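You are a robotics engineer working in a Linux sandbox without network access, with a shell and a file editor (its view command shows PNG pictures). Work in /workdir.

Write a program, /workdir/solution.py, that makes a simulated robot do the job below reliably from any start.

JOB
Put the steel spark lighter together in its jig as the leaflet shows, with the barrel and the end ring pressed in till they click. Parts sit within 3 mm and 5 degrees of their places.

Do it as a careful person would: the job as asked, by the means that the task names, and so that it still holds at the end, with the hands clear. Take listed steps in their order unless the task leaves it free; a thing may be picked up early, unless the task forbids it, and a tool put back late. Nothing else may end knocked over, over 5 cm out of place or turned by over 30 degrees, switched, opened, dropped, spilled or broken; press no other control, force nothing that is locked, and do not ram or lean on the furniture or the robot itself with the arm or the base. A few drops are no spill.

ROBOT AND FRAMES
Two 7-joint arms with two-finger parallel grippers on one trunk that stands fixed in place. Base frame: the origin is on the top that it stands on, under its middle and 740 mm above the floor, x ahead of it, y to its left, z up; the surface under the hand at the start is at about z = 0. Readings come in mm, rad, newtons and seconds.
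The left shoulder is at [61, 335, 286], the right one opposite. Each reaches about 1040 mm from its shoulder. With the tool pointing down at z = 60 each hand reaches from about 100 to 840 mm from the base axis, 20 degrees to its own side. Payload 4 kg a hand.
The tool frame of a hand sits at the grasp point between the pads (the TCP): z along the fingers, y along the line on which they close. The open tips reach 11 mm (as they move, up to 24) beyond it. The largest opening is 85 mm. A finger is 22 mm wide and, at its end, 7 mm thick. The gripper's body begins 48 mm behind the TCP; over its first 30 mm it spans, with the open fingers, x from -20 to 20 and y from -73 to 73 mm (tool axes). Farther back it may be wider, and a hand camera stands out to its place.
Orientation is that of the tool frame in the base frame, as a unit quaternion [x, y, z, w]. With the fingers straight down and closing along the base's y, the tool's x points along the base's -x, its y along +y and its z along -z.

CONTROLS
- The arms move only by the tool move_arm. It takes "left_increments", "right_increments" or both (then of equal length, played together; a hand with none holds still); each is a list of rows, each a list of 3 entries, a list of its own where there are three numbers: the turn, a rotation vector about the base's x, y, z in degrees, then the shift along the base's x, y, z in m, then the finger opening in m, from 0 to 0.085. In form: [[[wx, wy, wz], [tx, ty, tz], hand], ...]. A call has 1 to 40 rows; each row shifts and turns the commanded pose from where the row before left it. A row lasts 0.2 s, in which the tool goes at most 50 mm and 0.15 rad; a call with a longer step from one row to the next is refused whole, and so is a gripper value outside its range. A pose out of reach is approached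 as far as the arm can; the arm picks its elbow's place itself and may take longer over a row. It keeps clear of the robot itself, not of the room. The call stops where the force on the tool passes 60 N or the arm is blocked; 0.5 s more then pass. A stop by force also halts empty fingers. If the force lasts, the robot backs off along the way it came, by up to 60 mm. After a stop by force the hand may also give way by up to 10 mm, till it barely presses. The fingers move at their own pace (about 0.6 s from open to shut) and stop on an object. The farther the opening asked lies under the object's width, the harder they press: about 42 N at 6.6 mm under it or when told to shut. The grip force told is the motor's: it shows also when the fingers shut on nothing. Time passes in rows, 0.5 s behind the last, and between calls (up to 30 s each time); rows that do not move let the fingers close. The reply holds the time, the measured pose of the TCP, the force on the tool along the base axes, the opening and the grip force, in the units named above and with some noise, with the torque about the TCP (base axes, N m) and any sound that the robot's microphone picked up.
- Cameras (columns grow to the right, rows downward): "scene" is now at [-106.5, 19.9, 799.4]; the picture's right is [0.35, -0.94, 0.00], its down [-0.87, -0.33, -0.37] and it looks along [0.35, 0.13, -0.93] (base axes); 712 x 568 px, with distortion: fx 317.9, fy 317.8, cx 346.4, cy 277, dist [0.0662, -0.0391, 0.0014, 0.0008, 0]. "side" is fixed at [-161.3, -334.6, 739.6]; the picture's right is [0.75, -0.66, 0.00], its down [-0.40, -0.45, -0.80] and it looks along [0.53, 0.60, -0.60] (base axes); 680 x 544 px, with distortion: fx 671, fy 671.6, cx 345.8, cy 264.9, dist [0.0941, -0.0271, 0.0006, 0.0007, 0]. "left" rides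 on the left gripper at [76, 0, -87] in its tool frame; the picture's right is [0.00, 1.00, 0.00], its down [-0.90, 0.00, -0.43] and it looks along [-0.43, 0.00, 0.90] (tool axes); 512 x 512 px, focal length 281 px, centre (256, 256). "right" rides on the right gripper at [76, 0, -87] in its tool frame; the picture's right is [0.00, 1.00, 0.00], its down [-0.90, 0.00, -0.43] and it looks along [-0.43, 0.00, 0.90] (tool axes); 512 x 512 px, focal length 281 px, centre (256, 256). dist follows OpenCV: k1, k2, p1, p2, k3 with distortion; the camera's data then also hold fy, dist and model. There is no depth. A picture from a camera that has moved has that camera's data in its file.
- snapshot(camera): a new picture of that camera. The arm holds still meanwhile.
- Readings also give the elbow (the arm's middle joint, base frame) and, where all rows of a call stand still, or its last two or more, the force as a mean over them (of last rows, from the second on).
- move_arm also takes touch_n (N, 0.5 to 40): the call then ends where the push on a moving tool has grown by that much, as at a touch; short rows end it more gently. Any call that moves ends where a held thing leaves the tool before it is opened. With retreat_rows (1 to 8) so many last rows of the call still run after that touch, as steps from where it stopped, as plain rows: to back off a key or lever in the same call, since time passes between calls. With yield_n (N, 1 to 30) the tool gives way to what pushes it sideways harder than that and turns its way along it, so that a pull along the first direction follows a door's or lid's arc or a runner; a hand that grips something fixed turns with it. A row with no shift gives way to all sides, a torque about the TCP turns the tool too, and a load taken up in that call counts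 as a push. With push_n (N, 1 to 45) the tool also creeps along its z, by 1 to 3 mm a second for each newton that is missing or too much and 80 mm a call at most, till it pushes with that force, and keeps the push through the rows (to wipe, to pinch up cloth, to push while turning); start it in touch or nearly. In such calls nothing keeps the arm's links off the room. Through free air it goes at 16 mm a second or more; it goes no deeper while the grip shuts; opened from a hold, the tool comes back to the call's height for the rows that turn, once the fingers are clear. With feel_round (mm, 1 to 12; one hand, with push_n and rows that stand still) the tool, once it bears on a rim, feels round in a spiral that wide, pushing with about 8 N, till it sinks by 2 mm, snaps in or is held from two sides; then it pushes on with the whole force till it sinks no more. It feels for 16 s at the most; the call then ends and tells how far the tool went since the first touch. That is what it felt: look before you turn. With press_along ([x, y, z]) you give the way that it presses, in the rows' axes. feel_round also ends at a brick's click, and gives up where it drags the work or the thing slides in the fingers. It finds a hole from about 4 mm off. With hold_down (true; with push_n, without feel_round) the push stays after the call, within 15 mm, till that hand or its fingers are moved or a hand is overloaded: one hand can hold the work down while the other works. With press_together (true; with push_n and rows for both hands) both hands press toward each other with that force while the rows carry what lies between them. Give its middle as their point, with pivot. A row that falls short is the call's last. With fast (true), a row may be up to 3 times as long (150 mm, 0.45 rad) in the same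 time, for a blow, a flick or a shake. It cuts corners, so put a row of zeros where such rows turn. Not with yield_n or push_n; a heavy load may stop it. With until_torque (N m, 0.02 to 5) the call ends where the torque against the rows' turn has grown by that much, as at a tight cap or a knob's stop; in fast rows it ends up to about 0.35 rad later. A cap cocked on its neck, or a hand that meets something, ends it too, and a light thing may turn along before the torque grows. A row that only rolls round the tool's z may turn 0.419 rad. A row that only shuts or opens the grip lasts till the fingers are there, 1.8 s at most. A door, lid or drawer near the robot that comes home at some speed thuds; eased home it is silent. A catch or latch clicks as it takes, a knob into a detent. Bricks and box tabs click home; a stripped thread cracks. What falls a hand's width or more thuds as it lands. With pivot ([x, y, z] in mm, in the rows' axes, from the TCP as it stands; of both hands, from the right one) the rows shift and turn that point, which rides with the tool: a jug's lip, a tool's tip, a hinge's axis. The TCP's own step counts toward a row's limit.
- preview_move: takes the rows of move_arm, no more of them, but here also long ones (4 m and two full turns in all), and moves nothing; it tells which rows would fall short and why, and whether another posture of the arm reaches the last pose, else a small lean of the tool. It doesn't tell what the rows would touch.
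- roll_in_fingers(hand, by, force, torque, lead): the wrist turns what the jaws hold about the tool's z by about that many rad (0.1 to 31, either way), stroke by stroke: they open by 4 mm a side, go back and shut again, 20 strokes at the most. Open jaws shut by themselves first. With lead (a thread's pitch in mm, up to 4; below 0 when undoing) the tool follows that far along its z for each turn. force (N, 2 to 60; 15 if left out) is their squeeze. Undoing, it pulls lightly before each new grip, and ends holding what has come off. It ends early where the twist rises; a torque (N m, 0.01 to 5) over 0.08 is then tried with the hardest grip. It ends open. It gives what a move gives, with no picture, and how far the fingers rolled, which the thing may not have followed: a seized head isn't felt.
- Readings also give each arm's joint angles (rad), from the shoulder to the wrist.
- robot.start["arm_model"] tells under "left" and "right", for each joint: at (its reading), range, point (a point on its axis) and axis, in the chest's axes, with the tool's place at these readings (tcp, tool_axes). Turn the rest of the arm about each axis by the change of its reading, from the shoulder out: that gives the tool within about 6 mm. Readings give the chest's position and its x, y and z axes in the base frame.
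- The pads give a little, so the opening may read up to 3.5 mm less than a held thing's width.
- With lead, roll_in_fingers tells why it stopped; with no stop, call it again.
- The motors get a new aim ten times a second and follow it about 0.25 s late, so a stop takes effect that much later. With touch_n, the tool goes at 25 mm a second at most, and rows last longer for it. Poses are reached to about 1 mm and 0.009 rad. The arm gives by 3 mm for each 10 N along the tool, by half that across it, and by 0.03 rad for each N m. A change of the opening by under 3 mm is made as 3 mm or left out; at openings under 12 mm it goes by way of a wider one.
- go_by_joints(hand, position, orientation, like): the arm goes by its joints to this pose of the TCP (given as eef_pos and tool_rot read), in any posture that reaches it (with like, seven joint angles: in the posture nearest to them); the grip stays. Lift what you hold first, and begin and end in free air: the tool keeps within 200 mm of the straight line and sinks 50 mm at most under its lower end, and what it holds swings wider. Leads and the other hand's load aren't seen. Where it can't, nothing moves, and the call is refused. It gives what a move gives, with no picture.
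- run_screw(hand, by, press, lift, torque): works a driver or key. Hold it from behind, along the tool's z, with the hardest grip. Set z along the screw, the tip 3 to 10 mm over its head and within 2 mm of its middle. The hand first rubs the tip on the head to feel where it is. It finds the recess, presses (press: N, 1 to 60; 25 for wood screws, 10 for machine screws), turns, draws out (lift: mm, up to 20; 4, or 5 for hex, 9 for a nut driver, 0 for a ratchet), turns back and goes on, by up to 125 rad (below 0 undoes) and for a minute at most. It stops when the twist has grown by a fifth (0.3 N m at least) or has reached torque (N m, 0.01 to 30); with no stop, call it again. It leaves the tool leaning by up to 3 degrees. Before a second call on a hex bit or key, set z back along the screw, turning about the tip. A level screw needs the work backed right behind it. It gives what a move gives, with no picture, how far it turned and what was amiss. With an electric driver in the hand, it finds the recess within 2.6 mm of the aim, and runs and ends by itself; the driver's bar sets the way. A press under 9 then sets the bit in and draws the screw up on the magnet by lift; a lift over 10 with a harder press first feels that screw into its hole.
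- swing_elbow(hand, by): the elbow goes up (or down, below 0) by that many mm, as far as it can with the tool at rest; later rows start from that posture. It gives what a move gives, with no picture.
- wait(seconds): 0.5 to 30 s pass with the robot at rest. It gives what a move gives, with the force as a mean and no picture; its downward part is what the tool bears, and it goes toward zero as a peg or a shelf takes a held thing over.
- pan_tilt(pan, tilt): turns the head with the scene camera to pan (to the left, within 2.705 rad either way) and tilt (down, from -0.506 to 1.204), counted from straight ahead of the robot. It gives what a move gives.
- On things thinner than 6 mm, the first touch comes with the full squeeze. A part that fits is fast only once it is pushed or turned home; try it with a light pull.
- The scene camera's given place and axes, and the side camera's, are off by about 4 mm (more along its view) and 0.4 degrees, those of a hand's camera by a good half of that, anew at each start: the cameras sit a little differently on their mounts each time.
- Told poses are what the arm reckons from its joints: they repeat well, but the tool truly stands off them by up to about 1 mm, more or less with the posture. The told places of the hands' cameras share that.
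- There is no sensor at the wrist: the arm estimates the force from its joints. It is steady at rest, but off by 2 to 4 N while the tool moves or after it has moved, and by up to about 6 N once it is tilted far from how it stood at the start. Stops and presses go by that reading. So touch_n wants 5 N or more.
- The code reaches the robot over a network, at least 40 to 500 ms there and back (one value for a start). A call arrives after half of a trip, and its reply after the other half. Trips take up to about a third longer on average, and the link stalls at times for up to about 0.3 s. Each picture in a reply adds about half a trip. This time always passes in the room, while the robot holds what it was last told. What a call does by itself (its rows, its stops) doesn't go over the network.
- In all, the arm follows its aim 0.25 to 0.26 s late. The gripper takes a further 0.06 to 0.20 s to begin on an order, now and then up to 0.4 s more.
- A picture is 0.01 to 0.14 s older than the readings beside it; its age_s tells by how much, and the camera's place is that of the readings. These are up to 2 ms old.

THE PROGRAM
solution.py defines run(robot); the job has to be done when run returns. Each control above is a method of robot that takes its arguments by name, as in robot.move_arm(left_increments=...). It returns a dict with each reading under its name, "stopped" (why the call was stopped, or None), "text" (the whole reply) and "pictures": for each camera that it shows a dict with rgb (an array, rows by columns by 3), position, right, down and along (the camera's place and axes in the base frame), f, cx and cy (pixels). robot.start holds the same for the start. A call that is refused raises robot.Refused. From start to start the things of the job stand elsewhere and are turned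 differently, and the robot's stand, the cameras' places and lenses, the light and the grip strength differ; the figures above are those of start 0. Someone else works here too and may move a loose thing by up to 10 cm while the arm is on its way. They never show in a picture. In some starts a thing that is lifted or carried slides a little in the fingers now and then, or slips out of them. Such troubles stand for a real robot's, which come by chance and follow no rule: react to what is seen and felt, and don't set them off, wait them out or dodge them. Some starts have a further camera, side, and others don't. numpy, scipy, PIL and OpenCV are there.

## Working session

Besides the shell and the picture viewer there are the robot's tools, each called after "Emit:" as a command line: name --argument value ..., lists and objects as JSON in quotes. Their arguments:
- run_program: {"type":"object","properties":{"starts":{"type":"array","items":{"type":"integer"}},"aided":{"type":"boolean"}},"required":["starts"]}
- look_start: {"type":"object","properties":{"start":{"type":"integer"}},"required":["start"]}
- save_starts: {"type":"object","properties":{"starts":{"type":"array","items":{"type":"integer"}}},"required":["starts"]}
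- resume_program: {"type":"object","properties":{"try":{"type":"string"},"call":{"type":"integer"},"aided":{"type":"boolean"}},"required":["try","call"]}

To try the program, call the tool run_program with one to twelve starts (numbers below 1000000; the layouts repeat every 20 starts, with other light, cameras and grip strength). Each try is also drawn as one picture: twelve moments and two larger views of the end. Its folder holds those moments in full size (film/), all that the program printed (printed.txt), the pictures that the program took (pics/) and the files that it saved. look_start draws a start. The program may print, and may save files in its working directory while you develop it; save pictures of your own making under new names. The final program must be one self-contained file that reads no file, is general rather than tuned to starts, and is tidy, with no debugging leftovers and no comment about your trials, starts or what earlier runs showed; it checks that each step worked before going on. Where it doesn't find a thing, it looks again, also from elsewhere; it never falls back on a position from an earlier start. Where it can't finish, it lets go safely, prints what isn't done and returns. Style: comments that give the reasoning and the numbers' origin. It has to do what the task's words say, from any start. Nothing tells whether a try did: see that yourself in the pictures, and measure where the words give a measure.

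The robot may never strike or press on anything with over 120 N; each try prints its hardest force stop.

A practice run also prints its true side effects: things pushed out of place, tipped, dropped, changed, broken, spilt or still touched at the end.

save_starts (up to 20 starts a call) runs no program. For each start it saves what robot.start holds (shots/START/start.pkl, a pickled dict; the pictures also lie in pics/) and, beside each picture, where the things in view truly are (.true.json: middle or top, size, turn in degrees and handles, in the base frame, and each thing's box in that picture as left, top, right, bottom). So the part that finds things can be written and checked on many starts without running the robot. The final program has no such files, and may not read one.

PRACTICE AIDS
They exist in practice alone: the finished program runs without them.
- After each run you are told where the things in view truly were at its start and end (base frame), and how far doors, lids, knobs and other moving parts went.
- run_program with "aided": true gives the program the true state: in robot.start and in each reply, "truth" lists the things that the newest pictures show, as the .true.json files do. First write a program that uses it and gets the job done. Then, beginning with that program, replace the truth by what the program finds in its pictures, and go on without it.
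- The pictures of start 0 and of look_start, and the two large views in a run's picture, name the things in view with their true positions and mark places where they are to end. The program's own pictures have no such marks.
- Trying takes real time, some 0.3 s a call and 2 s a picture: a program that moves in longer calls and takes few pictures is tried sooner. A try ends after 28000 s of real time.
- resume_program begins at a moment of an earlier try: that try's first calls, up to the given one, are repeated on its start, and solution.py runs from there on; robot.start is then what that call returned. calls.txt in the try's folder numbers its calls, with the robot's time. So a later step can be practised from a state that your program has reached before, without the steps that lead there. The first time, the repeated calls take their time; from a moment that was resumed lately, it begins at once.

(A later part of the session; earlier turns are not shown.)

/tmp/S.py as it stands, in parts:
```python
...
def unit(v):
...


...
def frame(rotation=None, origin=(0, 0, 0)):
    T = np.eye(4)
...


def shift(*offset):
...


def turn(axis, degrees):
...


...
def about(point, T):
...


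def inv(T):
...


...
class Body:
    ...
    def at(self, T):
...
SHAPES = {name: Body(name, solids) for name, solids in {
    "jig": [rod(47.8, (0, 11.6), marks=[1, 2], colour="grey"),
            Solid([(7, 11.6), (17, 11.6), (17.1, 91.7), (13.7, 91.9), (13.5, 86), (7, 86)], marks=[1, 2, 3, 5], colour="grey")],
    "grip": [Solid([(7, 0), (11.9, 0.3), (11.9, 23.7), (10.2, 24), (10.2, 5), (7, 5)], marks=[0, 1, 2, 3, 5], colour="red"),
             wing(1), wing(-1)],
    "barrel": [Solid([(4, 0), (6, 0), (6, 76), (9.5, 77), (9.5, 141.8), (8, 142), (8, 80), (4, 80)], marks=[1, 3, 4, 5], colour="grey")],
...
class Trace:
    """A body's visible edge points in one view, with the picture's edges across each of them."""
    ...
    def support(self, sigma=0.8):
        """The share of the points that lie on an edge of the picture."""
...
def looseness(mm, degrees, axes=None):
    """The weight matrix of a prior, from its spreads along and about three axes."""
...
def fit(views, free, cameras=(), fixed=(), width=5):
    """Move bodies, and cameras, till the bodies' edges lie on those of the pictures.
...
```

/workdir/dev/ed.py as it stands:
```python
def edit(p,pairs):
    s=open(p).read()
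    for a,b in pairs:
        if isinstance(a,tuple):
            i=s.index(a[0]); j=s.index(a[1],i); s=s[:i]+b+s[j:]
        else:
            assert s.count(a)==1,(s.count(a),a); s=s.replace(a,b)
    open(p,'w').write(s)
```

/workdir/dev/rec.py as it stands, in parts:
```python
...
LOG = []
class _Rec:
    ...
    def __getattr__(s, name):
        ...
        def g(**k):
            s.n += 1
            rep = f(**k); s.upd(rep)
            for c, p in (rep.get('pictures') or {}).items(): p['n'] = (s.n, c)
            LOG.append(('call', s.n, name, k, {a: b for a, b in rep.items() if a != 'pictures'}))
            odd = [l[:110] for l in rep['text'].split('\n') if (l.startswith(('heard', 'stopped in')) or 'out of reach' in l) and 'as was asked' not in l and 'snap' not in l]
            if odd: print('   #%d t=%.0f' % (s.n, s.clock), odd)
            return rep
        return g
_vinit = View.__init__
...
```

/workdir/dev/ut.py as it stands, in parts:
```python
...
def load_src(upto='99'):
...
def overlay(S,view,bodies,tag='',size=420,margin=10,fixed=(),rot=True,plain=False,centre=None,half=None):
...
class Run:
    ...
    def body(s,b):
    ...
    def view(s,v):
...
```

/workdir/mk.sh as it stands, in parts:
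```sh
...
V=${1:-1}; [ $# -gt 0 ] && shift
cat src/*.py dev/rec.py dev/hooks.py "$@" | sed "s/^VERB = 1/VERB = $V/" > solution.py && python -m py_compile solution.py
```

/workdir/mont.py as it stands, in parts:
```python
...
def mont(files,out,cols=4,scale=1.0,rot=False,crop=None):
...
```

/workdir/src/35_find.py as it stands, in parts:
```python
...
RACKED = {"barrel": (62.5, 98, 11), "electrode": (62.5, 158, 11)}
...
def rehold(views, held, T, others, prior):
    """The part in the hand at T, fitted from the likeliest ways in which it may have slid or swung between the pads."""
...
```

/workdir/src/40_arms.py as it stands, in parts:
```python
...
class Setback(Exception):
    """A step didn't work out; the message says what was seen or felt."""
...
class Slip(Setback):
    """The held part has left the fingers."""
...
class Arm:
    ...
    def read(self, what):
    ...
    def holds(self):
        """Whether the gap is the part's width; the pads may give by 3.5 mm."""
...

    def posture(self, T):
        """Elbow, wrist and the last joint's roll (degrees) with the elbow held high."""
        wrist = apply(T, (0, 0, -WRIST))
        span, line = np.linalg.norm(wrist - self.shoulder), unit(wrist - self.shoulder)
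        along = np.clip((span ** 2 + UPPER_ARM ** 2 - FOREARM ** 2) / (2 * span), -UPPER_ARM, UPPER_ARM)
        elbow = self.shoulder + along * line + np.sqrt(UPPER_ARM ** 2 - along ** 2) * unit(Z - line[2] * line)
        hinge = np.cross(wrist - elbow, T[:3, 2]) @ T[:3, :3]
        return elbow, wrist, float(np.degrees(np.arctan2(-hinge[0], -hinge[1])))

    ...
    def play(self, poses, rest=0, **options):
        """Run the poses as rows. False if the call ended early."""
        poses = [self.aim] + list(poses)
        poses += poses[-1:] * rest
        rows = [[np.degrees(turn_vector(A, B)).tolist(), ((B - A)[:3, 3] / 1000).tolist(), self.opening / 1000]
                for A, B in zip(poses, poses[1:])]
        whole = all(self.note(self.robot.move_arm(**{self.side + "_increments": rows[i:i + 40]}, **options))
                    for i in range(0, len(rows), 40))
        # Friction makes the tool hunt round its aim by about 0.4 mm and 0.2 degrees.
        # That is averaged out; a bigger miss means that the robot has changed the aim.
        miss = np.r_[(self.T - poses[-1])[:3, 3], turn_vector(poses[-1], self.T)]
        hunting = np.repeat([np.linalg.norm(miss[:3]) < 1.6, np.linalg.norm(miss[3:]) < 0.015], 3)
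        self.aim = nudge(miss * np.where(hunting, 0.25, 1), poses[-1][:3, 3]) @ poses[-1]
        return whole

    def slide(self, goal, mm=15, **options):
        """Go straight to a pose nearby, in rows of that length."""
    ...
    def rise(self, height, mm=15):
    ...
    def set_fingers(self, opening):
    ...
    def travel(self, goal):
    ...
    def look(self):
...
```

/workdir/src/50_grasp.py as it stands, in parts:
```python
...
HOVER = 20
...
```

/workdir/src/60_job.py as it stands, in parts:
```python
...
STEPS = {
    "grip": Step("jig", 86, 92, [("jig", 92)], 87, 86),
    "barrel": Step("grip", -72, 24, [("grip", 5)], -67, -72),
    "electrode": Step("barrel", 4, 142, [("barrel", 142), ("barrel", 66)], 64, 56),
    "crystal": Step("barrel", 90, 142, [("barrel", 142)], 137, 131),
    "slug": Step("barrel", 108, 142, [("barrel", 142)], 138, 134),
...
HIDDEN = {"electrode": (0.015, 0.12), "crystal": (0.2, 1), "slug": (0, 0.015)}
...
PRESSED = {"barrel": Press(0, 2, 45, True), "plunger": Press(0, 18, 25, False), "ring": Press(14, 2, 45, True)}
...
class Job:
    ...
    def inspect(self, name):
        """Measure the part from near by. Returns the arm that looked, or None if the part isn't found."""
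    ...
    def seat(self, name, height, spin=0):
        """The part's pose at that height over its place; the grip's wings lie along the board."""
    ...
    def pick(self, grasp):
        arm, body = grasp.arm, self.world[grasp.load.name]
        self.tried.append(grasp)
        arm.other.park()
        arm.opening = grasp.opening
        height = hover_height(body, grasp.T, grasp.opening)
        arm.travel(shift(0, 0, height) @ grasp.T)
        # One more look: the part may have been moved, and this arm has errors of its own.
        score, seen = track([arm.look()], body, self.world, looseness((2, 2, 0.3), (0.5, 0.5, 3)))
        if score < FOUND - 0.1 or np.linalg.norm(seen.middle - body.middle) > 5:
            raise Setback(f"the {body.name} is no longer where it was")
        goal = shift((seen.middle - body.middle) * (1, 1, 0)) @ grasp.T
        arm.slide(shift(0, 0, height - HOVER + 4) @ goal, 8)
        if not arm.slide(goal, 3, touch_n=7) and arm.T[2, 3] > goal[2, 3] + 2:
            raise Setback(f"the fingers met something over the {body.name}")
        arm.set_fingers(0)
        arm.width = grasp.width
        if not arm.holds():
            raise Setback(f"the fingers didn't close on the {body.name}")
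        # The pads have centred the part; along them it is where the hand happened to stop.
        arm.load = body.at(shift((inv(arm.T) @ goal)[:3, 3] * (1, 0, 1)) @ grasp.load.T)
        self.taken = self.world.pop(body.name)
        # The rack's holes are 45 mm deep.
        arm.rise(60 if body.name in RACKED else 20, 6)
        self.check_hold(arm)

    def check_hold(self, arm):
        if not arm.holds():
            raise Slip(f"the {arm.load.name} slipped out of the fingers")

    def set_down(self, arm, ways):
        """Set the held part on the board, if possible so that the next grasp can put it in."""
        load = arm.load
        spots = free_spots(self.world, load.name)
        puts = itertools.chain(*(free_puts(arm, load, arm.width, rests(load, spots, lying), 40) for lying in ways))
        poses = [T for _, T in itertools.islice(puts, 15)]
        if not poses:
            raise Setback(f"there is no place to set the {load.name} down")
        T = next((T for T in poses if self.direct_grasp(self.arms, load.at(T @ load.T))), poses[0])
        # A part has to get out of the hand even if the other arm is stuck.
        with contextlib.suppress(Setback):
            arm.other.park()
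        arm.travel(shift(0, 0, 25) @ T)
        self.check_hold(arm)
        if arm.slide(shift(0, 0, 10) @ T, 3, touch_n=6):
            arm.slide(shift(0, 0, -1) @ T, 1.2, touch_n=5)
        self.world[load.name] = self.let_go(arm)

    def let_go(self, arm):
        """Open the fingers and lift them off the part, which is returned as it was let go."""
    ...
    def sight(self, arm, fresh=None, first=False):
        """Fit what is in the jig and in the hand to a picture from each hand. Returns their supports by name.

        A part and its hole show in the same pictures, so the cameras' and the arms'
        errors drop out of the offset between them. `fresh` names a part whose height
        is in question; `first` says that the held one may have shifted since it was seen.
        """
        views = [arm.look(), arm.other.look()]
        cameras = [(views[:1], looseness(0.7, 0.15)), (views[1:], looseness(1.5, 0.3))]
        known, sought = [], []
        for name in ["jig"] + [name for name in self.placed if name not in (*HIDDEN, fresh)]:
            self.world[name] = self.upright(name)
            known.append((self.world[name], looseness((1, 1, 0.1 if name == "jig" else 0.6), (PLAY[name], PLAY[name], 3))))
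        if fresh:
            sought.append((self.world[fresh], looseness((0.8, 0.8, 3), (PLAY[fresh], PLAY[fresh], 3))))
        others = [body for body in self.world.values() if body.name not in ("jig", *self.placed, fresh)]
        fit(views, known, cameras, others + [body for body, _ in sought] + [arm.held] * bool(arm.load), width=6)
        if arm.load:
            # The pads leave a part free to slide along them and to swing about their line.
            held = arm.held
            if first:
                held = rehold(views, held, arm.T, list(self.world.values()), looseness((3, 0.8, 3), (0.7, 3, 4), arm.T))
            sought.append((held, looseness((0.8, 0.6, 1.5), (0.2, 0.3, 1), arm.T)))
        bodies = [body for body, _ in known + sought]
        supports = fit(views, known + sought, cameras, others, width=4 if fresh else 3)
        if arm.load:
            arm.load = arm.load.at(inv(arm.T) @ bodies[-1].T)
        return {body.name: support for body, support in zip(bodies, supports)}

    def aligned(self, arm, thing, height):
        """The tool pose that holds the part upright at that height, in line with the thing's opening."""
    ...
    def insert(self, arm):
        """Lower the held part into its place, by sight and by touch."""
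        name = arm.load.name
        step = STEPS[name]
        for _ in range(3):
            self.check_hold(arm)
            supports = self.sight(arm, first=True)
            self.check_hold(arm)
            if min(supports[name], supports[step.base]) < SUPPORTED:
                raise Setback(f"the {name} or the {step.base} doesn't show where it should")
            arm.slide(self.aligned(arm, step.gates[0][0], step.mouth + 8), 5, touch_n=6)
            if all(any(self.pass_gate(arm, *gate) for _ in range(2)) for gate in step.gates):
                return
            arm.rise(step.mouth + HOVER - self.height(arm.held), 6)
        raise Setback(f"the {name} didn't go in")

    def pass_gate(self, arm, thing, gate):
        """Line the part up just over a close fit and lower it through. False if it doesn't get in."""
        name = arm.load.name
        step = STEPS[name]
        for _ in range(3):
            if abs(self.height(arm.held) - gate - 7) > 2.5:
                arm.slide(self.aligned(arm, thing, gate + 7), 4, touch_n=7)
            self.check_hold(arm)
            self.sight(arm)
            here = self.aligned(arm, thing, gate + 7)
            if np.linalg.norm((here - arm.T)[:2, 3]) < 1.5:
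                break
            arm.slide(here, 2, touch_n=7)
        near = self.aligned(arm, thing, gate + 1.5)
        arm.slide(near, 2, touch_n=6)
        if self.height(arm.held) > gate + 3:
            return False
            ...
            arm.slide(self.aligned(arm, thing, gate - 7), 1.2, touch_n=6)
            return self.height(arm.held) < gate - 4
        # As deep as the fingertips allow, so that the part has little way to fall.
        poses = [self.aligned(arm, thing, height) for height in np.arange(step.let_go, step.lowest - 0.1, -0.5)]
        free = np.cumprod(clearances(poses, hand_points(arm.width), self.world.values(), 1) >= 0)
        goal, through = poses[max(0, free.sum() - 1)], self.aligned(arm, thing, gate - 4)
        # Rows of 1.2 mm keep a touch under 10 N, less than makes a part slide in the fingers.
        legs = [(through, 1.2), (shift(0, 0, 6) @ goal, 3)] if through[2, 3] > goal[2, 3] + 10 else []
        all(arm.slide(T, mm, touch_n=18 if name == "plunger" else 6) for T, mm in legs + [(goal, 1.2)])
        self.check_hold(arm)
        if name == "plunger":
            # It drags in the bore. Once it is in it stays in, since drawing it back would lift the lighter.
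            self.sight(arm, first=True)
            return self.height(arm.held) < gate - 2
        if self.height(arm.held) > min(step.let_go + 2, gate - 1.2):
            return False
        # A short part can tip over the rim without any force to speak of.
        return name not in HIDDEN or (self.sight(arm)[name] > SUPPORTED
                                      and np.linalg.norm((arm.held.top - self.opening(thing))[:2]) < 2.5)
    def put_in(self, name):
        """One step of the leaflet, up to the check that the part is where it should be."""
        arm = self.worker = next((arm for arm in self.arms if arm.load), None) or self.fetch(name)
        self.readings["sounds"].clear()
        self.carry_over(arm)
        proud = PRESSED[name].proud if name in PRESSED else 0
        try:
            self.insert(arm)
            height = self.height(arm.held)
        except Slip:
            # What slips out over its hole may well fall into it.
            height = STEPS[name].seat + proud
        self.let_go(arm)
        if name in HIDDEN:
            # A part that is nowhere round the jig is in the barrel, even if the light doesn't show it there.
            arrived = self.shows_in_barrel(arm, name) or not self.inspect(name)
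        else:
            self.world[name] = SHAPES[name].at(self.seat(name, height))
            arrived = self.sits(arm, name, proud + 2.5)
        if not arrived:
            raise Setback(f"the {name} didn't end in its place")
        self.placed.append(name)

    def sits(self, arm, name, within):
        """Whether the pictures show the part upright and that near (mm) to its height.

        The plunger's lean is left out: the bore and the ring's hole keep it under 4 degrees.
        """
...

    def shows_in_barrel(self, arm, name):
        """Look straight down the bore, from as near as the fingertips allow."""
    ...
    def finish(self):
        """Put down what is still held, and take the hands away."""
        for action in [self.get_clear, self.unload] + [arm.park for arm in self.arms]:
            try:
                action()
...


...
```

```bash
cd /workdir; export OMP_NUM_THREADS=1; python - <<'E'
import sys; sys.path.insert(0,'dev')
from ed import edit
edit('src/60_job.py',[
(('        others = [body for body in self.world.values() if body.name not in ("jig", *self.placed, fresh)]','        if arm.load:\n            arm.load = arm.load.at(inv'),
'''        fixed = [body for body in self.world.values() if body.name not in ("jig", *self.placed, fresh)]
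        fit(views, known, cameras, fixed + [body for body, _ in sought] + ([arm.held] if arm.load else []), width=6)
        if arm.load:
            # The pads leave a part free to slide along them and to swing about their line.
            prior = looseness(*(((3, 0.8, 3), (0.7, 3, 4)) if first else ((0.8, 0.6, 1.5), (0.2, 0.3, 1))), arm.T)
            sought.append((rehold(views, arm.held, arm.T, list(self.world.values()), prior) if first else arm.held, prior))
        bodies = [body for body, _ in known + sought]
        supports = fit(views, known + sought, cameras, fixed, width=4 if first or fresh else 3)
'''),
# slips are noticed by the arm itself
('''        arm.rise(60 if body.name in RACKED else 20, 6)
        self.check_hold(arm)

    def check_hold(self, arm):
        if not arm.holds():
            raise Slip(f"the {arm.load.name} slipped out of the fingers")
''','''        arm.rise(60 if body.name in RACKED else 20, 6)
'''),
('''        arm.travel(shift(0, 0, 25) @ T)
        self.check_hold(arm)
''','''        arm.travel(shift(0, 0, 25) @ T)
'''),
('''            self.check_hold(arm)
            supports = self.sight(arm, first=True)
            self.check_hold(arm)
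''','''            supports = self.sight(arm, first=True)
'''),
('''                arm.slide(self.aligned(arm, thing, gate + 7), 4, touch_n=7)
            self.check_hold(arm)
''','''                arm.slide(self.aligned(arm, thing, gate + 7), 4, touch_n=7)
'''),
('''for T, mm in legs + [(goal, 1.2)])
        self.check_hold(arm)
''','''for T, mm in legs + [(goal, 1.2)])
'''),
('''        views = [arm.look(), arm.other.look()]
''','''        views = [arm.look(), arm.other.look()]
        arm.check_hold()
'''),
(('        try:\n            self.insert(arm)','        if name in HIDDEN:\n            # A part that is nowhere'),
'''        for _ in range(3):
            try:
                self.insert(arm)
                height = self.height(arm.held)
            except Slip:
                # What slips out over its hole may well fall into it.
                height = STEPS[name].seat + proud
            if name not in HIDDEN or self.drops(arm):
                break
        else:
            raise Setback(f"the {name} keeps hanging in the barrel's mouth")
        self.let_go(arm)
'''),
('''    def sits(self''','''    def drops(self, arm):
        """Open the fingers over the barrel and pinch again. A part that hasn't dropped in is thereby held anew."""
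        step = STEPS[arm.load.name]
        load, T = arm.load, self.aligned(arm, "barrel", step.let_go + 1)
        arm.load = None
        arm.set_fingers(arm.width + 12)
        arm.slide(T, 3, touch_n=6)
        arm.set_fingers(arm.width - 4)
        dropped = arm.read("finger_gap") < arm.width - 2
        if not dropped:
            arm.set_fingers(0)
        arm.load = load
        if not dropped:
            arm.rise(step.mouth + HOVER - step.let_go, 6)
        return dropped

    def sits(self'''),
])
edit('src/40_arms.py',[
('''    def posture(self, T):''','''    def check_hold(self):
        if self.load and not self.holds():
            raise Slip(f"the {self.load.name} slipped out of the fingers")

    def posture(self, T):'''),
('''poses[-1][:3, 3]) @ poses[-1]
        return whole''','''poses[-1][:3, 3]) @ poses[-1]
        self.check_hold()
        return whole'''),
])
E
grep -n "check_hold\|\.load = \|\.load, " src/*.py
```

```text
src/40_arms.py:80:        self.load = None           # the held part, in the tool frame
src/40_arms.py:106:    def check_hold(self):
src/40_arms.py:179:        self.check_hold()
src/50_grasp.py:88:        blind = blindness(worker.load, worker_poses[0], unit(apply(T, LENS) - aim))
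src/60_job.py:269:        arm.load = body.at(shift((inv(arm.T) @ goal)[:3, 3] * (1, 0, 1)) @ grasp.load.T)
src/60_job.py:293:        body, arm.load = arm.held, None
src/60_job.py:316:        arm.check_hold()
src/60_job.py:333:            arm.load = arm.load.at(inv(arm.T) @ bodies[-1].T)
src/60_job.py:351:        puts = cheapest((cost + blindness(arm.load, T, easy), T)
src/60_job.py:352:                        for cost, T in free_puts(arm, arm.load, arm.width, self.seats(name), lift))
src/60_job.py:442:        load, T = arm.load, self.aligned(arm, "barrel", step.let_go + 1)
src/60_job.py:443:        arm.load = None
src/60_job.py:450:        arm.load = load
src/60_job.py:544:                arm.load, self.world[self.taken.name] = None, self.taken
```

```bash
cd /workdir; export OMP_NUM_THREADS=1; python - <<'E'
import sys; sys.path.insert(0,'dev')
from ed import edit
edit('src/60_job.py',[
(('        proud = PRESSED[name].proud if name in PRESSED else 0\n','    def sits(self'),
'''        if not (self.drop_in if name in HIDDEN else self.set_in)(arm, name):
            raise Setback(f"the {name} didn't end in its place")
        self.placed.append(name)

    def set_in(self, arm, name):
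        """Put in a part that stays in sight. True if it is seen to sit there."""
        proud = PRESSED[name].proud if name in PRESSED else 0
        try:
            self.insert(arm)
            height = self.height(arm.held)
        except Slip:
            # What slips out over its hole may well fall into it.
            height = STEPS[name].seat + proud
        self.let_go(arm)
        self.world[name] = SHAPES[name].at(self.seat(name, height))
        return self.sits(arm, name, proud + 2.5)

    def drop_in(self, arm, name):
        """Let a part fall into the barrel. True if it is neither felt over the mouth nor seen elsewhere."""
        step = STEPS[name]
        for _ in range(3):
            with contextlib.suppress(Slip):
                self.insert(arm)
            # Pinch again just over the rim: a part that hangs there stops the fingers and is held anew.
            load, T = arm.load, self.aligned(arm, "barrel", step.let_go + 1)
            arm.load = None
            arm.set_fingers(arm.width + 12)
            arm.slide(T, 3, touch_n=6)
            arm.set_fingers(arm.width - 4)
            if arm.read("finger_gap") < arm.width - 2:
                arm.rise(HOVER + 10, 8)
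                # A part that is nowhere round the jig is in the barrel, even if the light doesn't show it there.
                return self.shows_in_barrel(arm, name) or not self.inspect(name)
            arm.set_fingers(0)
            arm.load = load
            arm.rise(step.mouth + HOVER - step.let_go, 6)
        return False

'''),
('[self.get_clear, self.unload] + [arm.park','[self.get_clear, self.unload, self.get_clear] + [arm.park'),
])
edit('dev/rec.py',[("            return rep\n","            if s.n % 25 == 0: _pk.dump(LOG, open('log.pkl', 'wb'))\n            return rep\n")])
E
cat > t26.py <<'E'
import sys,time; sys.path.insert(0,'dev')
from ut import *
from multiprocessing import Pool
S=load_src()
def job(d):
    R=Run(S,d); out=[]; seen=set(); rng=np.random.default_rng(1)
    calls={e[1]:e for e in R.L if e[0]=='call'}
    for e in R.L:
        if e[0]!='scene' or e[1]!='sight' or not e[5] or e[5][0][0] in seen: continue
        held=R.body(e[5][0]); seen.add(held.name); V=[R.view(v) for v in e[3]]; W=[R.body(b) for b in e[4]]
        side=e[3][0]['n'][1]; rep=calls[e[2]][4]; T=S.frame(S.Rotation.from_quat(rep[side+'_tool_rot']).as_matrix(),rep[side+'_eef_pos'])
        prior=S.looseness((3,.8,3),(.7,3,4),T); along=abs(S.unit(V[1].eye-held.middle)@T[:3,1]); res=[]; t=time.time()
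        for k in range(6):
            x,z,a=(0,0,0) if k==0 else (rng.uniform(-5,5),rng.uniform(-5,10),rng.uniform(-13,13))
            b=held.at(T@S.shift(x,0,z)@S.about(15*S.Z,S.turn(S.Y,a))@S.inv(T)@held.T)
            r=S.rehold(V,b,T,W,prior); S.fit(V,[(r,prior)],fixed=W,width=4)
            res.append('%.1f/%.1f'%(np.linalg.norm((r.foot-held.foot)[:2]),abs((r.foot-held.foot)[2])))
        out.append('%s %-9s along %.2f %s t %.1f'%(d,held.name,along,' '.join('%9s'%r for r in res),(time.time()-t)/6))
    return '\n'.join(out)
for o in Pool(2).map(job,sys.argv[1:]): print(o)
E
python t26.py 026_start130 025_start132 023_start103 023_start109
```

```text
multiprocessing.pool.RemoteTraceback: 
"""
Traceback (most recent call last):
  File "/workdir/t26.py", line 11, in job
    side=e[3][0]['n'][1]; rep=calls[e[2]][4]; T=S.frame(S.Rotation.from_quat(rep[side+'_tool_rot']).as_matrix(),rep[side+'_eef_pos'])
                                                                             ~~~^^^^^^^^^^^^^^^^^^
KeyError: 'right_tool_rot'
"""

The above exception was the direct cause of the following exception:

Traceback (most recent call last):
  File "/workdir/t26.py", line 20, in <module>
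    for o in Pool(2).map(job,sys.argv[1:]): print(o)
             ~~~~~~~~~~~^^^^^^^^^^^^^^^^^^
KeyError: 'right_tool_rot'
```

```bash
cd /workdir; export OMP_NUM_THREADS=1; sed -i "s/calls={e\[1\]:e for e in R.L if e\[0\]=='call'}/calls={e[1]:e for e in R.L if e[0]=='call' and 'left_eef_pos' in e[4]}/; s/rep=calls\[e\[2\]\]\[4\]/rep=calls[max(n for n in calls if n<=e[2])][4]/" t26.py; python t26.py 026_start130 025_start132 023_start103 023_start109
```

```text
026_start130 grip      along 0.25   0.0/0.0   0.0/0.0   0.0/0.0   0.0/0.0   0.0/0.0   0.0/0.0 t 4.8
026_start130 barrel    along 0.70   0.0/0.0   0.0/0.0   0.0/0.0   0.0/0.0   0.0/0.0   0.0/0.0 t 3.6
026_start130 electrode along 0.26   0.1/0.1   0.1/0.0   0.1/0.0   0.1/0.1   0.1/0.1   0.1/0.1 t 2.4
026_start130 crystal   along 0.01   0.1/0.1   0.1/0.1   0.0/0.1   0.1/0.1   0.1/0.1   0.1/0.1 t 1.8
026_start130 slug      along 0.00   0.1/0.0   0.1/0.0   0.1/0.0   0.1/0.0   0.1/0.0   0.1/0.0 t 1.5
026_start130 plunger   along 0.86   0.0/0.0   0.0/0.0   0.0/0.0   0.0/0.0   0.0/0.0   0.0/0.0 t 2.5
026_start130 ring      along 0.50   0.0/0.0   0.0/0.0   0.0/0.0   0.0/0.0   7.8/0.1   0.0/0.0 t 2.3
025_start132 grip      along 0.00   0.1/0.0   0.1/0.0   0.1/0.0   0.1/0.0   0.1/0.0   0.1/0.0 t 4.7
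025_start132 barrel    along 0.69   0.0/0.0   0.0/0.0   0.0/0.0   0.0/0.0   0.0/0.0   0.0/0.0 t 3.4
025_start132 electrode along 0.26   0.1/0.0   0.1/0.0   0.1/0.0   0.1/0.0   0.0/0.1   0.1/0.0 t 2.3
025_start132 crystal   along 0.00   0.2/0.0   0.2/0.0   0.1/0.0   0.2/0.0   0.2/0.0   0.1/0.0 t 1.9
025_start132 slug      along 0.26   0.2/0.0   0.2/0.0   0.2/0.0   0.2/0.0   0.2/0.0   0.2/0.0 t 1.4
025_start132 plunger   along 0.70   0.2/0.0   0.2/0.0   0.2/0.0   0.2/0.0   0.2/0.0   0.2/0.1 t 2.3
025_start132 ring      along 0.50   0.1/0.0   0.1/0.0   0.1/0.0   0.1/0.0   0.1/0.0   0.1/0.0 t 2.3
023_start103 grip      along 0.09   0.1/0.0   1.7/0.4   0.1/0.0   0.1/0.0   1.7/0.4   0.1/0.0 t 5.3
023_start103 barrel    along 0.71   0.0/0.0   0.0/0.0   0.0/0.0   0.0/0.0   0.0/0.0   0.0/0.0 t 3.5
023_start103 electrode along 0.28   0.5/0.0   0.5/0.1   0.5/0.0   0.5/0.0   0.5/0.1   0.4/0.1 t 2.3
023_start103 crystal   along 0.25   0.0/0.0   0.0/0.0   0.0/0.0   0.0/0.0   0.0/0.0   0.0/0.0 t 1.8
023_start103 slug      along 0.26   0.0/0.0   0.0/0.0   0.0/0.1   0.0/0.1   0.0/0.1   0.0/0.0 t 1.4
023_start103 plunger   along 0.71   0.0/0.1   0.0/0.1   0.0/0.1   0.0/0.1   0.0/0.1   0.0/0.1 t 2.5
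023_start103 ring      along 0.27   0.1/0.0   0.1/0.0   0.1/0.0   0.1/0.0   0.1/0.0   0.1/0.0 t 2.7
023_start109 grip      along 0.00   0.0/0.0   0.0/0.0   0.0/0.0   0.0/0.0   0.0/0.0   0.0/0.0 t 4.7
023_start109 barrel    along 0.69   0.0/0.0   0.0/0.0   0.0/0.0   0.0/0.0   0.0/0.0   0.0/0.0 t 3.4
023_start109 electrode along 0.27   0.0/0.1   0.0/0.1   0.0/0.1   0.0/0.1   0.1/0.1   0.1/0.1 t 2.3
023_start109 crystal   along 0.25   0.1/0.0   0.1/0.0   0.1/0.0   0.1/0.0   0.1/0.0   0.1/0.0 t 1.9
023_start109 slug      along 0.27   0.2/0.0   0.2/0.0   0.2/0.0   0.2/0.0   0.2/0.0   1.0/0.0 t 1.5
023_start109 plunger   along 0.70   2.5/0.3   0.2/0.5   2.4/0.3   2.5/0.3   0.1/0.4   2.4/0.3 t 2.5
023_start109 ring      along 0.27   0.0/0.0   0.0/0.0   0.0/0.0   0.0/0.0   0.1/0.1   0.1/0.1 t 2.7
```

```bash
cd /workdir; export OMP_NUM_THREADS=1; cat > t27.py <<'E'
import sys,time; sys.path.insert(0,'dev')
from ut import *
S=load_src(); R=Run(S,'023_start109')
calls={e[1]:e for e in R.L if e[0]=='call' and 'left_eef_pos' in e[4]}
ims=[]
for k,e in enumerate([e for e in R.L if e[0]=='scene' and e[1]=='sight' and e[5] and e[5][0][0]=='plunger']):
    held=R.body(e[5][0]); V=[R.view(v) for v in e[3]]; W=[R.body(b) for b in e[4]]
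    side=e[3][0]['n'][1]; rep=calls[max(n for n in calls if n<=e[2])][4]; T=S.frame(S.Rotation.from_quat(rep[side+'_tool_rot']).as_matrix(),rep[side+'_eef_pos'])
    prior=S.looseness((3,.8,3),(.7,3,4),T); r=S.rehold(V,held,T,W,prior); t=e[6]['plunger']; B=[b for b in W if b.name=='barrel'][0]
    print(e[2],'true',np.array(t['centre'][:2])-e[6]['barrel']['centre'][:2],t['tilt'],'logged',(held.middle-B.middle)[:2],round(held.tilt,1),[round(S.Trace(v,held,W,2).support(),2) for v in V],'re',(r.middle-B.middle)[:2],round(r.tilt,1),[round(S.Trace(v,r,W,2).support(),2) for v in V])
    if k==0:
      for b in (held,r):
        for v in V: ims.append(overlay(S,v,[b],'',420,fixed=W))
mont(ims,'a.png',4)
E
python t27.py
```

```text
246 true [-1. -2.] 1 logged [-1.36 -2.28] 1.1 [0.55, 0.3] re [-1.77 -2.78] 3.7 [0.56, 0.26]
249 true [1. 0.] 1 logged [ 0.01 -0.32] 0.2 [0.6, 0.41] re [ 0.   -0.32] 0.3 [0.6, 0.39]
255 true [1. 0.] 0 logged [0.74 0.6 ] 1.1 [0.55, 0.53] re [0.65 0.51] 1.7 [0.54, 0.57]
```

View /workdir/a.png

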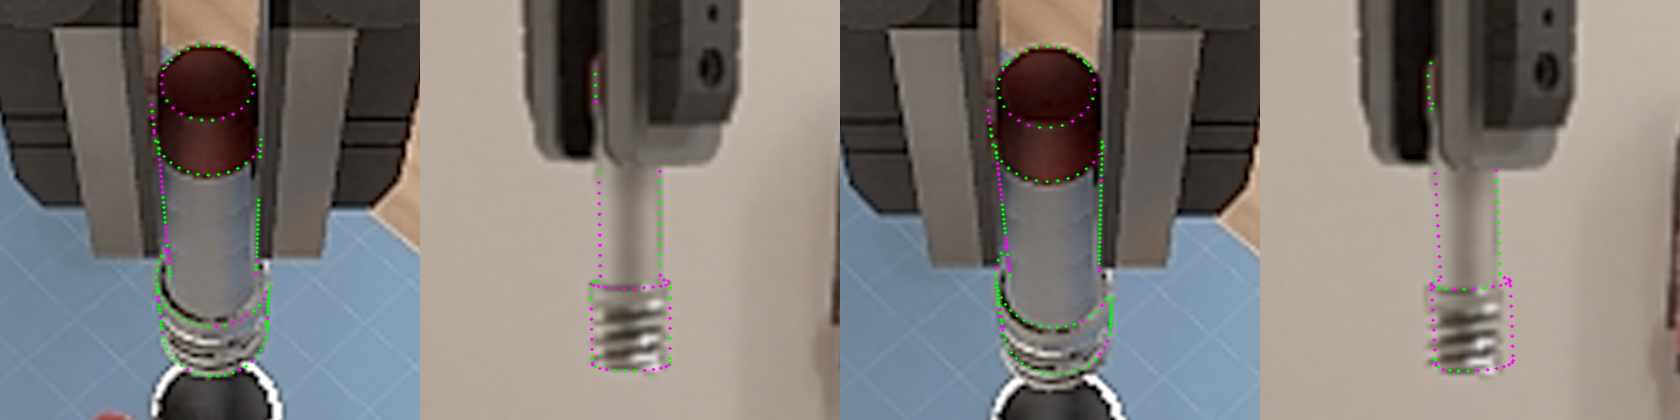

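```bash
cd /workdir; ls; wc -l src/*.py; cat mk.sh; ls runs 2>/dev/null | tail; ls -d */ | head -50
```

```text
__pycache__
a.png
b.png
calls.py
dev
m_side.png
m_side2.png
mk.sh
mont.py
pics
pics.py
runs
sc.py
shots
solution.py
src
start0
t1.py
t10.py
t11.py
t12.py
t13.py
t14.py
t15.py
t16.py
t17.py
t18.py
t19.py
t2.py
t20.py
t21.py
t22.py
t23.py
t24.py
t25.py
t26.py
t27.py
t3.py
t4.py
t5.py
t6.py
t7.py
t8.py
t9.py
tab.py
  216 src/10_geometry.py
   68 src/20_shapes.py
  227 src/30_fit.py
  196 src/35_find.py
  292 src/40_arms.py
  225 src/50_grasp.py
  600 src/60_job.py
 1824 total
#!/bin/sh
# mk.sh [verbosity] [extra hooks]: dev build
V=${1:-1}; [ $# -gt 0 ] && shift
cat src/*.py dev/rec.py dev/hooks.py "$@" | sed "s/^VERB = 1/VERB = $V/" > solution.py && python -m py_compile solution.py
024_start110
024_start112
024_start113
024_start115
025_start130
025_start132
026_start120
026_start126
026_start130
026_start133
__pycache__/
dev/
pics/
runs/
shots/
src/
start0/
```

```bash
cd /workdir; cat src/10_geometry.py src/20_shapes.py
```

```text
import collections
import contextlib
import functools
import itertools

import cv2
import numpy as np
from scipy.spatial.transform import Rotation

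X, Y, Z = np.eye(3)


# --------------------------------------------------------------------------
# Frames (4 x 4 matrices, mm) and solids
# --------------------------------------------------------------------------

def unit(v):
    return v / np.maximum(np.linalg.norm(v, axis=-1, keepdims=True), 1e-9)


def angle(a, b):
    """Degrees between two directions."""
    return float(np.degrees(np.arccos(np.clip(unit(a) @ unit(b), -1, 1))))


def frame(rotation=None, origin=(0, 0, 0)):
    T = np.eye(4)
    if rotation is not None:
        T[:3, :3] = rotation
    T[:3, 3] = origin
    return T


def shift(*offset):
    return frame(None, np.ravel(offset))


def turn(axis, degrees):
    return frame(Rotation.from_rotvec(unit(axis) * np.radians(degrees)).as_matrix())


def swing(a, b):
    """The shortest turn that takes direction a to direction b."""
    axis = np.cross(a, b)
    return turn(axis if np.linalg.norm(axis) > 1e-9 else X, angle(a, b))


def about(point, T):
    return shift(point) @ T @ shift(-np.asarray(point))


def inv(T):
    return frame(T[:3, :3].T, -T[:3, :3].T @ T[:3, 3])


def apply(T, points):
    return np.asarray(points, float) @ T[:3, :3].T + T[:3, 3]


def turn_vector(A, B):
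    """The rotation vector (rad, base axes) that takes frame A's axes to B's."""
    return Rotation.from_matrix(B[:3, :3] @ A[:3, :3].T).as_rotvec()


def heading(v):
    return float(np.degrees(np.arctan2(v[1], v[0])))


def wrap(degrees, period=360):
    return (degrees + period / 2) % period - period / 2


def spaced(a, b, step):
    """Points about `step` apart on the segment from a to b, without its ends."""
    n = max(1, int(np.linalg.norm(b - a) / step))
    return a + (np.arange(n)[:, None] + 0.5) / n * (b - a)


class Solid:
    """An anticlockwise outline, turned about z (r, z) or drawn along y (x, z).

    `marks` lists the corners of the outline that show as edges in a picture,
    `colour` names the colour class that the solid has, if it has one.
    """

    def __init__(self, outline, y=None, marks=None, colour=None):
        self.outline = np.array(outline, float)
        self.y = y
        self.marks = range(len(outline)) if marks is None else marks
        self.colour = colour
        (u0, z0), (u1, z1) = self.outline.min(0), self.outline.max(0)
        self.low = np.array([u0, y[0], z0] if y else [-u1, -u1, z0])
        self.high = np.array([u1, y[1], z1] if y else [u1, u1, z1])
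        self.corners = np.vstack([[(u, y[0], z), (u, y[1], z)] if y else circle(u, z, 2.5)[0] for u, z in self.outline])

    def sides(self):
        return zip(self.outline, np.roll(self.outline, -1, 0))

    def distance(self, points, reach):
        """Signed distance of each point; anything beyond `reach` reads as `reach`."""
        result = np.full(len(points), float(reach))
        near = np.all((points > self.low - reach) & (points < self.high + reach), 1)
        if not near.any():
            return result
        x, y, z = points[near].T
        u = x if self.y else np.hypot(x, y)
        squared, inside = np.full(len(u), np.inf), np.zeros(len(u), bool)
        for (u0, z0), (u1, z1) in self.sides():
            if not self.y and u0 == u1 == 0:
                continue
            du, dz = u1 - u0, z1 - z0
            t = np.clip(((u - u0) * du + (z - z0) * dz) / (du * du + dz * dz), 0, 1)
            squared = np.minimum(squared, (u - u0 - t * du) ** 2 + (z - z0 - t * dz) ** 2)
            if dz:
                inside ^= ((z0 > z) != (z1 > z)) & (u < u0 + (z - z0) * du / dz)
        d = np.sqrt(squared) * np.where(inside, -1, 1)
        if self.y:
            side = np.maximum(self.y[0] - y, y - self.y[1])
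            d = np.where((d > 0) & (side > 0), np.hypot(d, side), np.maximum(d, side))
        result[near] = np.minimum(d, reach)
        return result

    def skin(self, step):
        """Points on the surface, about `step` apart, the corners among them."""
        profile = np.vstack([np.vstack([a, spaced(a, b, step)]) for a, b in self.sides()])
        if self.y:
            xs, ys, zs = (np.linspace(a, b, 2 + int((b - a) / step)) for a, b in zip(self.low, self.high))
            ends = np.array(list(itertools.product(xs[1:-1], self.y, zs[1:-1]))).reshape(-1, 3)
            return np.vstack([[(u, y, z) for u, z in profile for y in ys], ends[self.distance(ends, 1) <= 0]])
        return np.vstack([circle(r, z, step)[0] for r, z in profile if r > 0])

    def edges(self, eye, step):
        """Points and tangents of the creases and of the outline as seen from `eye`."""
        curves, lines = [], []
        if self.y:
            for a, b in self.sides():
                lines += [((a[0], y, a[1]), (b[0], y, b[1])) for y in self.y if len(self.marks)]
            for u, z in self.outline[list(self.marks)]:
                lines.append(((u, self.y[0], z), (u, self.y[1], z)))
        else:
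            curves = [circle(r, z, step) for r, z in self.outline[list(self.marks)] if r > 0]
            for (r0, z0), (r1, z1) in self.sides():
                if z1 - z0 < 2 or r0 == 0:
                    continue
                # The sight line grazes a cone where it stands square to its normal.
                grazing = (r0 + (r1 - r0) / (z1 - z0) * (eye[2] - z0)) / max(np.hypot(*eye[:2]), 1e-6)
                if abs(grazing) < 1:
                    for a in np.arctan2(eye[1], eye[0]) + np.arccos(grazing) * np.array([-1, 1]):
                        c, s = np.cos(a), np.sin(a)
                        lines.append(((r0 * c, r0 * s, z0), (r1 * c, r1 * s, z1)))
        for a, b in np.array(lines, float):
            points = spaced(a, b, step)
            curves.append((points, np.tile(unit(b - a), (len(points), 1))))
        return curves


def circle(r, z, step):
    a = np.linspace(0, 2 * np.pi, max(8, int(2 * np.pi * r / step)), endpoint=False)
    c, s = np.cos(a), np.sin(a)
    return np.c_[r * c, r * s, z + 0 * a], np.c_[-s, c, 0 * a]


def box(x, y, z, **options):
    return Solid([(x[0], z[0]), (x[1], z[0]), (x[1], z[1]), (x[0], z[1])], sorted(y), **options)


def rod(r, z, **options):
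    return Solid([(0, z[0]), (r, z[0]), (r, z[1]), (0, z[1])], **options)


class Body:
    """Solids at a pose in the base frame."""

    def __init__(self, name, solids, T=None):
        self.name, self.solids = name, solids
        self.T = np.eye(4) if T is None else T
        self.low = np.min([s.low for s in solids], 0)
        self.high = np.max([s.high for s in solids], 0)

    def at(self, T):
        return Body(self.name, self.solids, T)

    @property
    def foot(self):
        return self.T[:3, 3]

    @property
    def axis(self):
        return self.T[:3, 2]

    @property
    def middle(self):
        return apply(self.T, (self.low + self.high) / 2)

    @property
    def top(self):
        return apply(self.T, (0, 0, self.high[2]))

    @property
    def tilt(self):
        return angle(self.axis, Z)

    @property
    def corners(self):
        return apply(self.T, np.vstack([s.corners for s in self.solids]))

    def skin(self, step):
        return apply(self.T, np.vstack([s.skin(step) for s in self.solids]))

    def distance(self, points, reach):
        local = apply(inv(self.T), points)
        result = np.full(len(points), float(reach))
        near = np.all((local > self.low - reach) & (local < self.high + reach), 1)
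        if near.any():
            result[near] = np.min([s.distance(local[near], reach) for s in self.solids], 0)
        return result


# --------------------------------------------------------------------------
# The kit and the robot. All sizes (mm) are measured in close hand-camera
# pictures. A part's origin is the middle of its foot, z runs up its axis.
# --------------------------------------------------------------------------

def wing(sign):
    outline = [(11.5, 12.1), (17, 15.8), (20.9, 16.3), (25.7, 16.3), (30.5, 13.8), (31.9, 15.3), (27.2, 21.2), (19.7, 23), (11.5, 23.3)]
    return Solid([(sign * x, z) for x, z in outline][::sign], (-5.1, 5.1), marks=[5, 6] if sign > 0 else [3, 2], colour="red")


SHAPES = {name: Body(name, solids) for name, solids in {
    "jig": [rod(47.8, (0, 11.6), marks=[1, 2], colour="grey"),
            Solid([(7, 11.6), (17, 11.6), (17.1, 91.7), (13.7, 91.9), (13.5, 86), (7, 86)], marks=[1, 2, 3, 5], colour="grey")],
    "grip": [Solid([(7, 0), (11.9, 0.3), (11.9, 23.7), (10.2, 24), (10.2, 5), (7, 5)], marks=[0, 1, 2, 3, 5], colour="red"),
             wing(1), wing(-1)],
    "barrel": [Solid([(4, 0), (6, 0), (6, 76), (9.5, 77), (9.5, 141.8), (8, 142), (8, 80), (4, 80)], marks=[1, 3, 4, 5], colour="grey")],
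    "electrode": [Solid([(0, 0), (0.7, 0), (0.7, 5), (3.5, 9), (3.5, 76), (0, 76)], marks=[], colour="grey"),
                  Solid([(0, 76), (7, 76.2), (7, 85.8), (2.8, 86), (0, 86)], marks=[1, 2, 3], colour="grey")],
    "crystal": [Solid([(0, 0), (4.4, 0), (6.9, 0.3), (6.9, 17.7), (4.4, 18), (0, 18)], marks=[1, 2, 3, 4], colour="yellow")],
    "slug": [Solid([(0, 0), (6.85, 0.3), (6.85, 13.7), (0, 14)], colour="black")],
    "plunger": [Solid([(0, 0), (6.9, 0.5), (6.9, 14.6), (5.2, 15), (5.2, 44.5), (0, 44.5)], marks=[1, 2]),
                Solid([(0, 44.5), (5.5, 44.5), (5.5, 49.7), (4.4, 51.9), (0, 53)], marks=[1, 3], colour="red")],
    "ring": [Solid([(10, 0), (12.35, 0.3), (12.35, 11.7), (5.8, 12), (5.8, 8), (10, 8)], marks=[0, 1, 2, 3], colour="black")],
    # The board with its rack and its holder block; x points away from the robot.
    "board": [box((-120, 120), (-280, 280), (0, 11)),
              box((44.5, 80.5), (75.5, 180.5), (11, 56)),
              box((28, 64), (-223, -187), (11, 27))],
    # The leaflet stands like a tent; its origin is the middle of its front edge.
    "leaflet": [Solid([(0, 0), (193, 0), (96.5, 265)], (-210, 210))],
    # The wall is close behind the leaflet.
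    "wall": [box((193, 600), (-2000, 2000), (0, 2000))],
    "table": [box((-2000, 2000), (-2000, 2000), (-100, 0))],
    # The head's mast with its foot plate, and the columns that the arms stand on.
    "robot": [Solid([(-110, 0), (80, 0), (80, 125), (20, 135), (-70, 860), (-200, 860)], (-45, 45)),
              box((5, 115), (275, 385), (0, 345)), box((5, 115), (-385, -275), (0, 345))],
}.items()}

DOWN = frame(np.diag([-1.0, 1.0, -1.0]))
LENS = np.array([76, 0, -87.0])


def fingertip(gap):
    """How far the tips reach beyond the TCP at that gap, as found by touching the table."""
    return float(np.interp(gap, [0, 14, 25, 45, 65, 85], [23.9, 24.4, 23.7, 22.1, 17.6, 11.1]))


@functools.lru_cache(None)
def hand_shape(gap):
    """The hand's envelope in the tool frame: fingers first, the camera last."""
    t, g = fingertip(gap), gap / 2
    solids = [box((-x, x), (side * g, side * y), z) for x, y, z in [
        (11, g + 7.5, (t - 6, t)), (11, g + 14.5, (t - 36, t - 5)),
        (14, min(g + 36, 75), (t - 52, t - 36)), (18, 75, (-92, t - 50))] for side in (1, -1)]
    return Body("hand", solids + [
        box((-20, 20), (-42, 42), (-100, -48)), rod(40, (-340, -98)), box((-56, -31), (-32, 32), (-118, -80)),
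        box((35, 80), (-48, 48), (-166, -135)), box((35, 99), (-12, 12), (-113, -80))])


@functools.lru_cache(None)
def hand_points(gap, steps=(1.8, 1.8, 5, 5) + (12,) * 9):
    """Points on the hand: close together on the fingertips, which go among the small parts."""
    return np.vstack([s.skin(step) for s, step in zip(hand_shape(gap).solids, steps)])


def finger_points(gap):
    return hand_points(gap, (2.5, 2.5, 8, 8))
```

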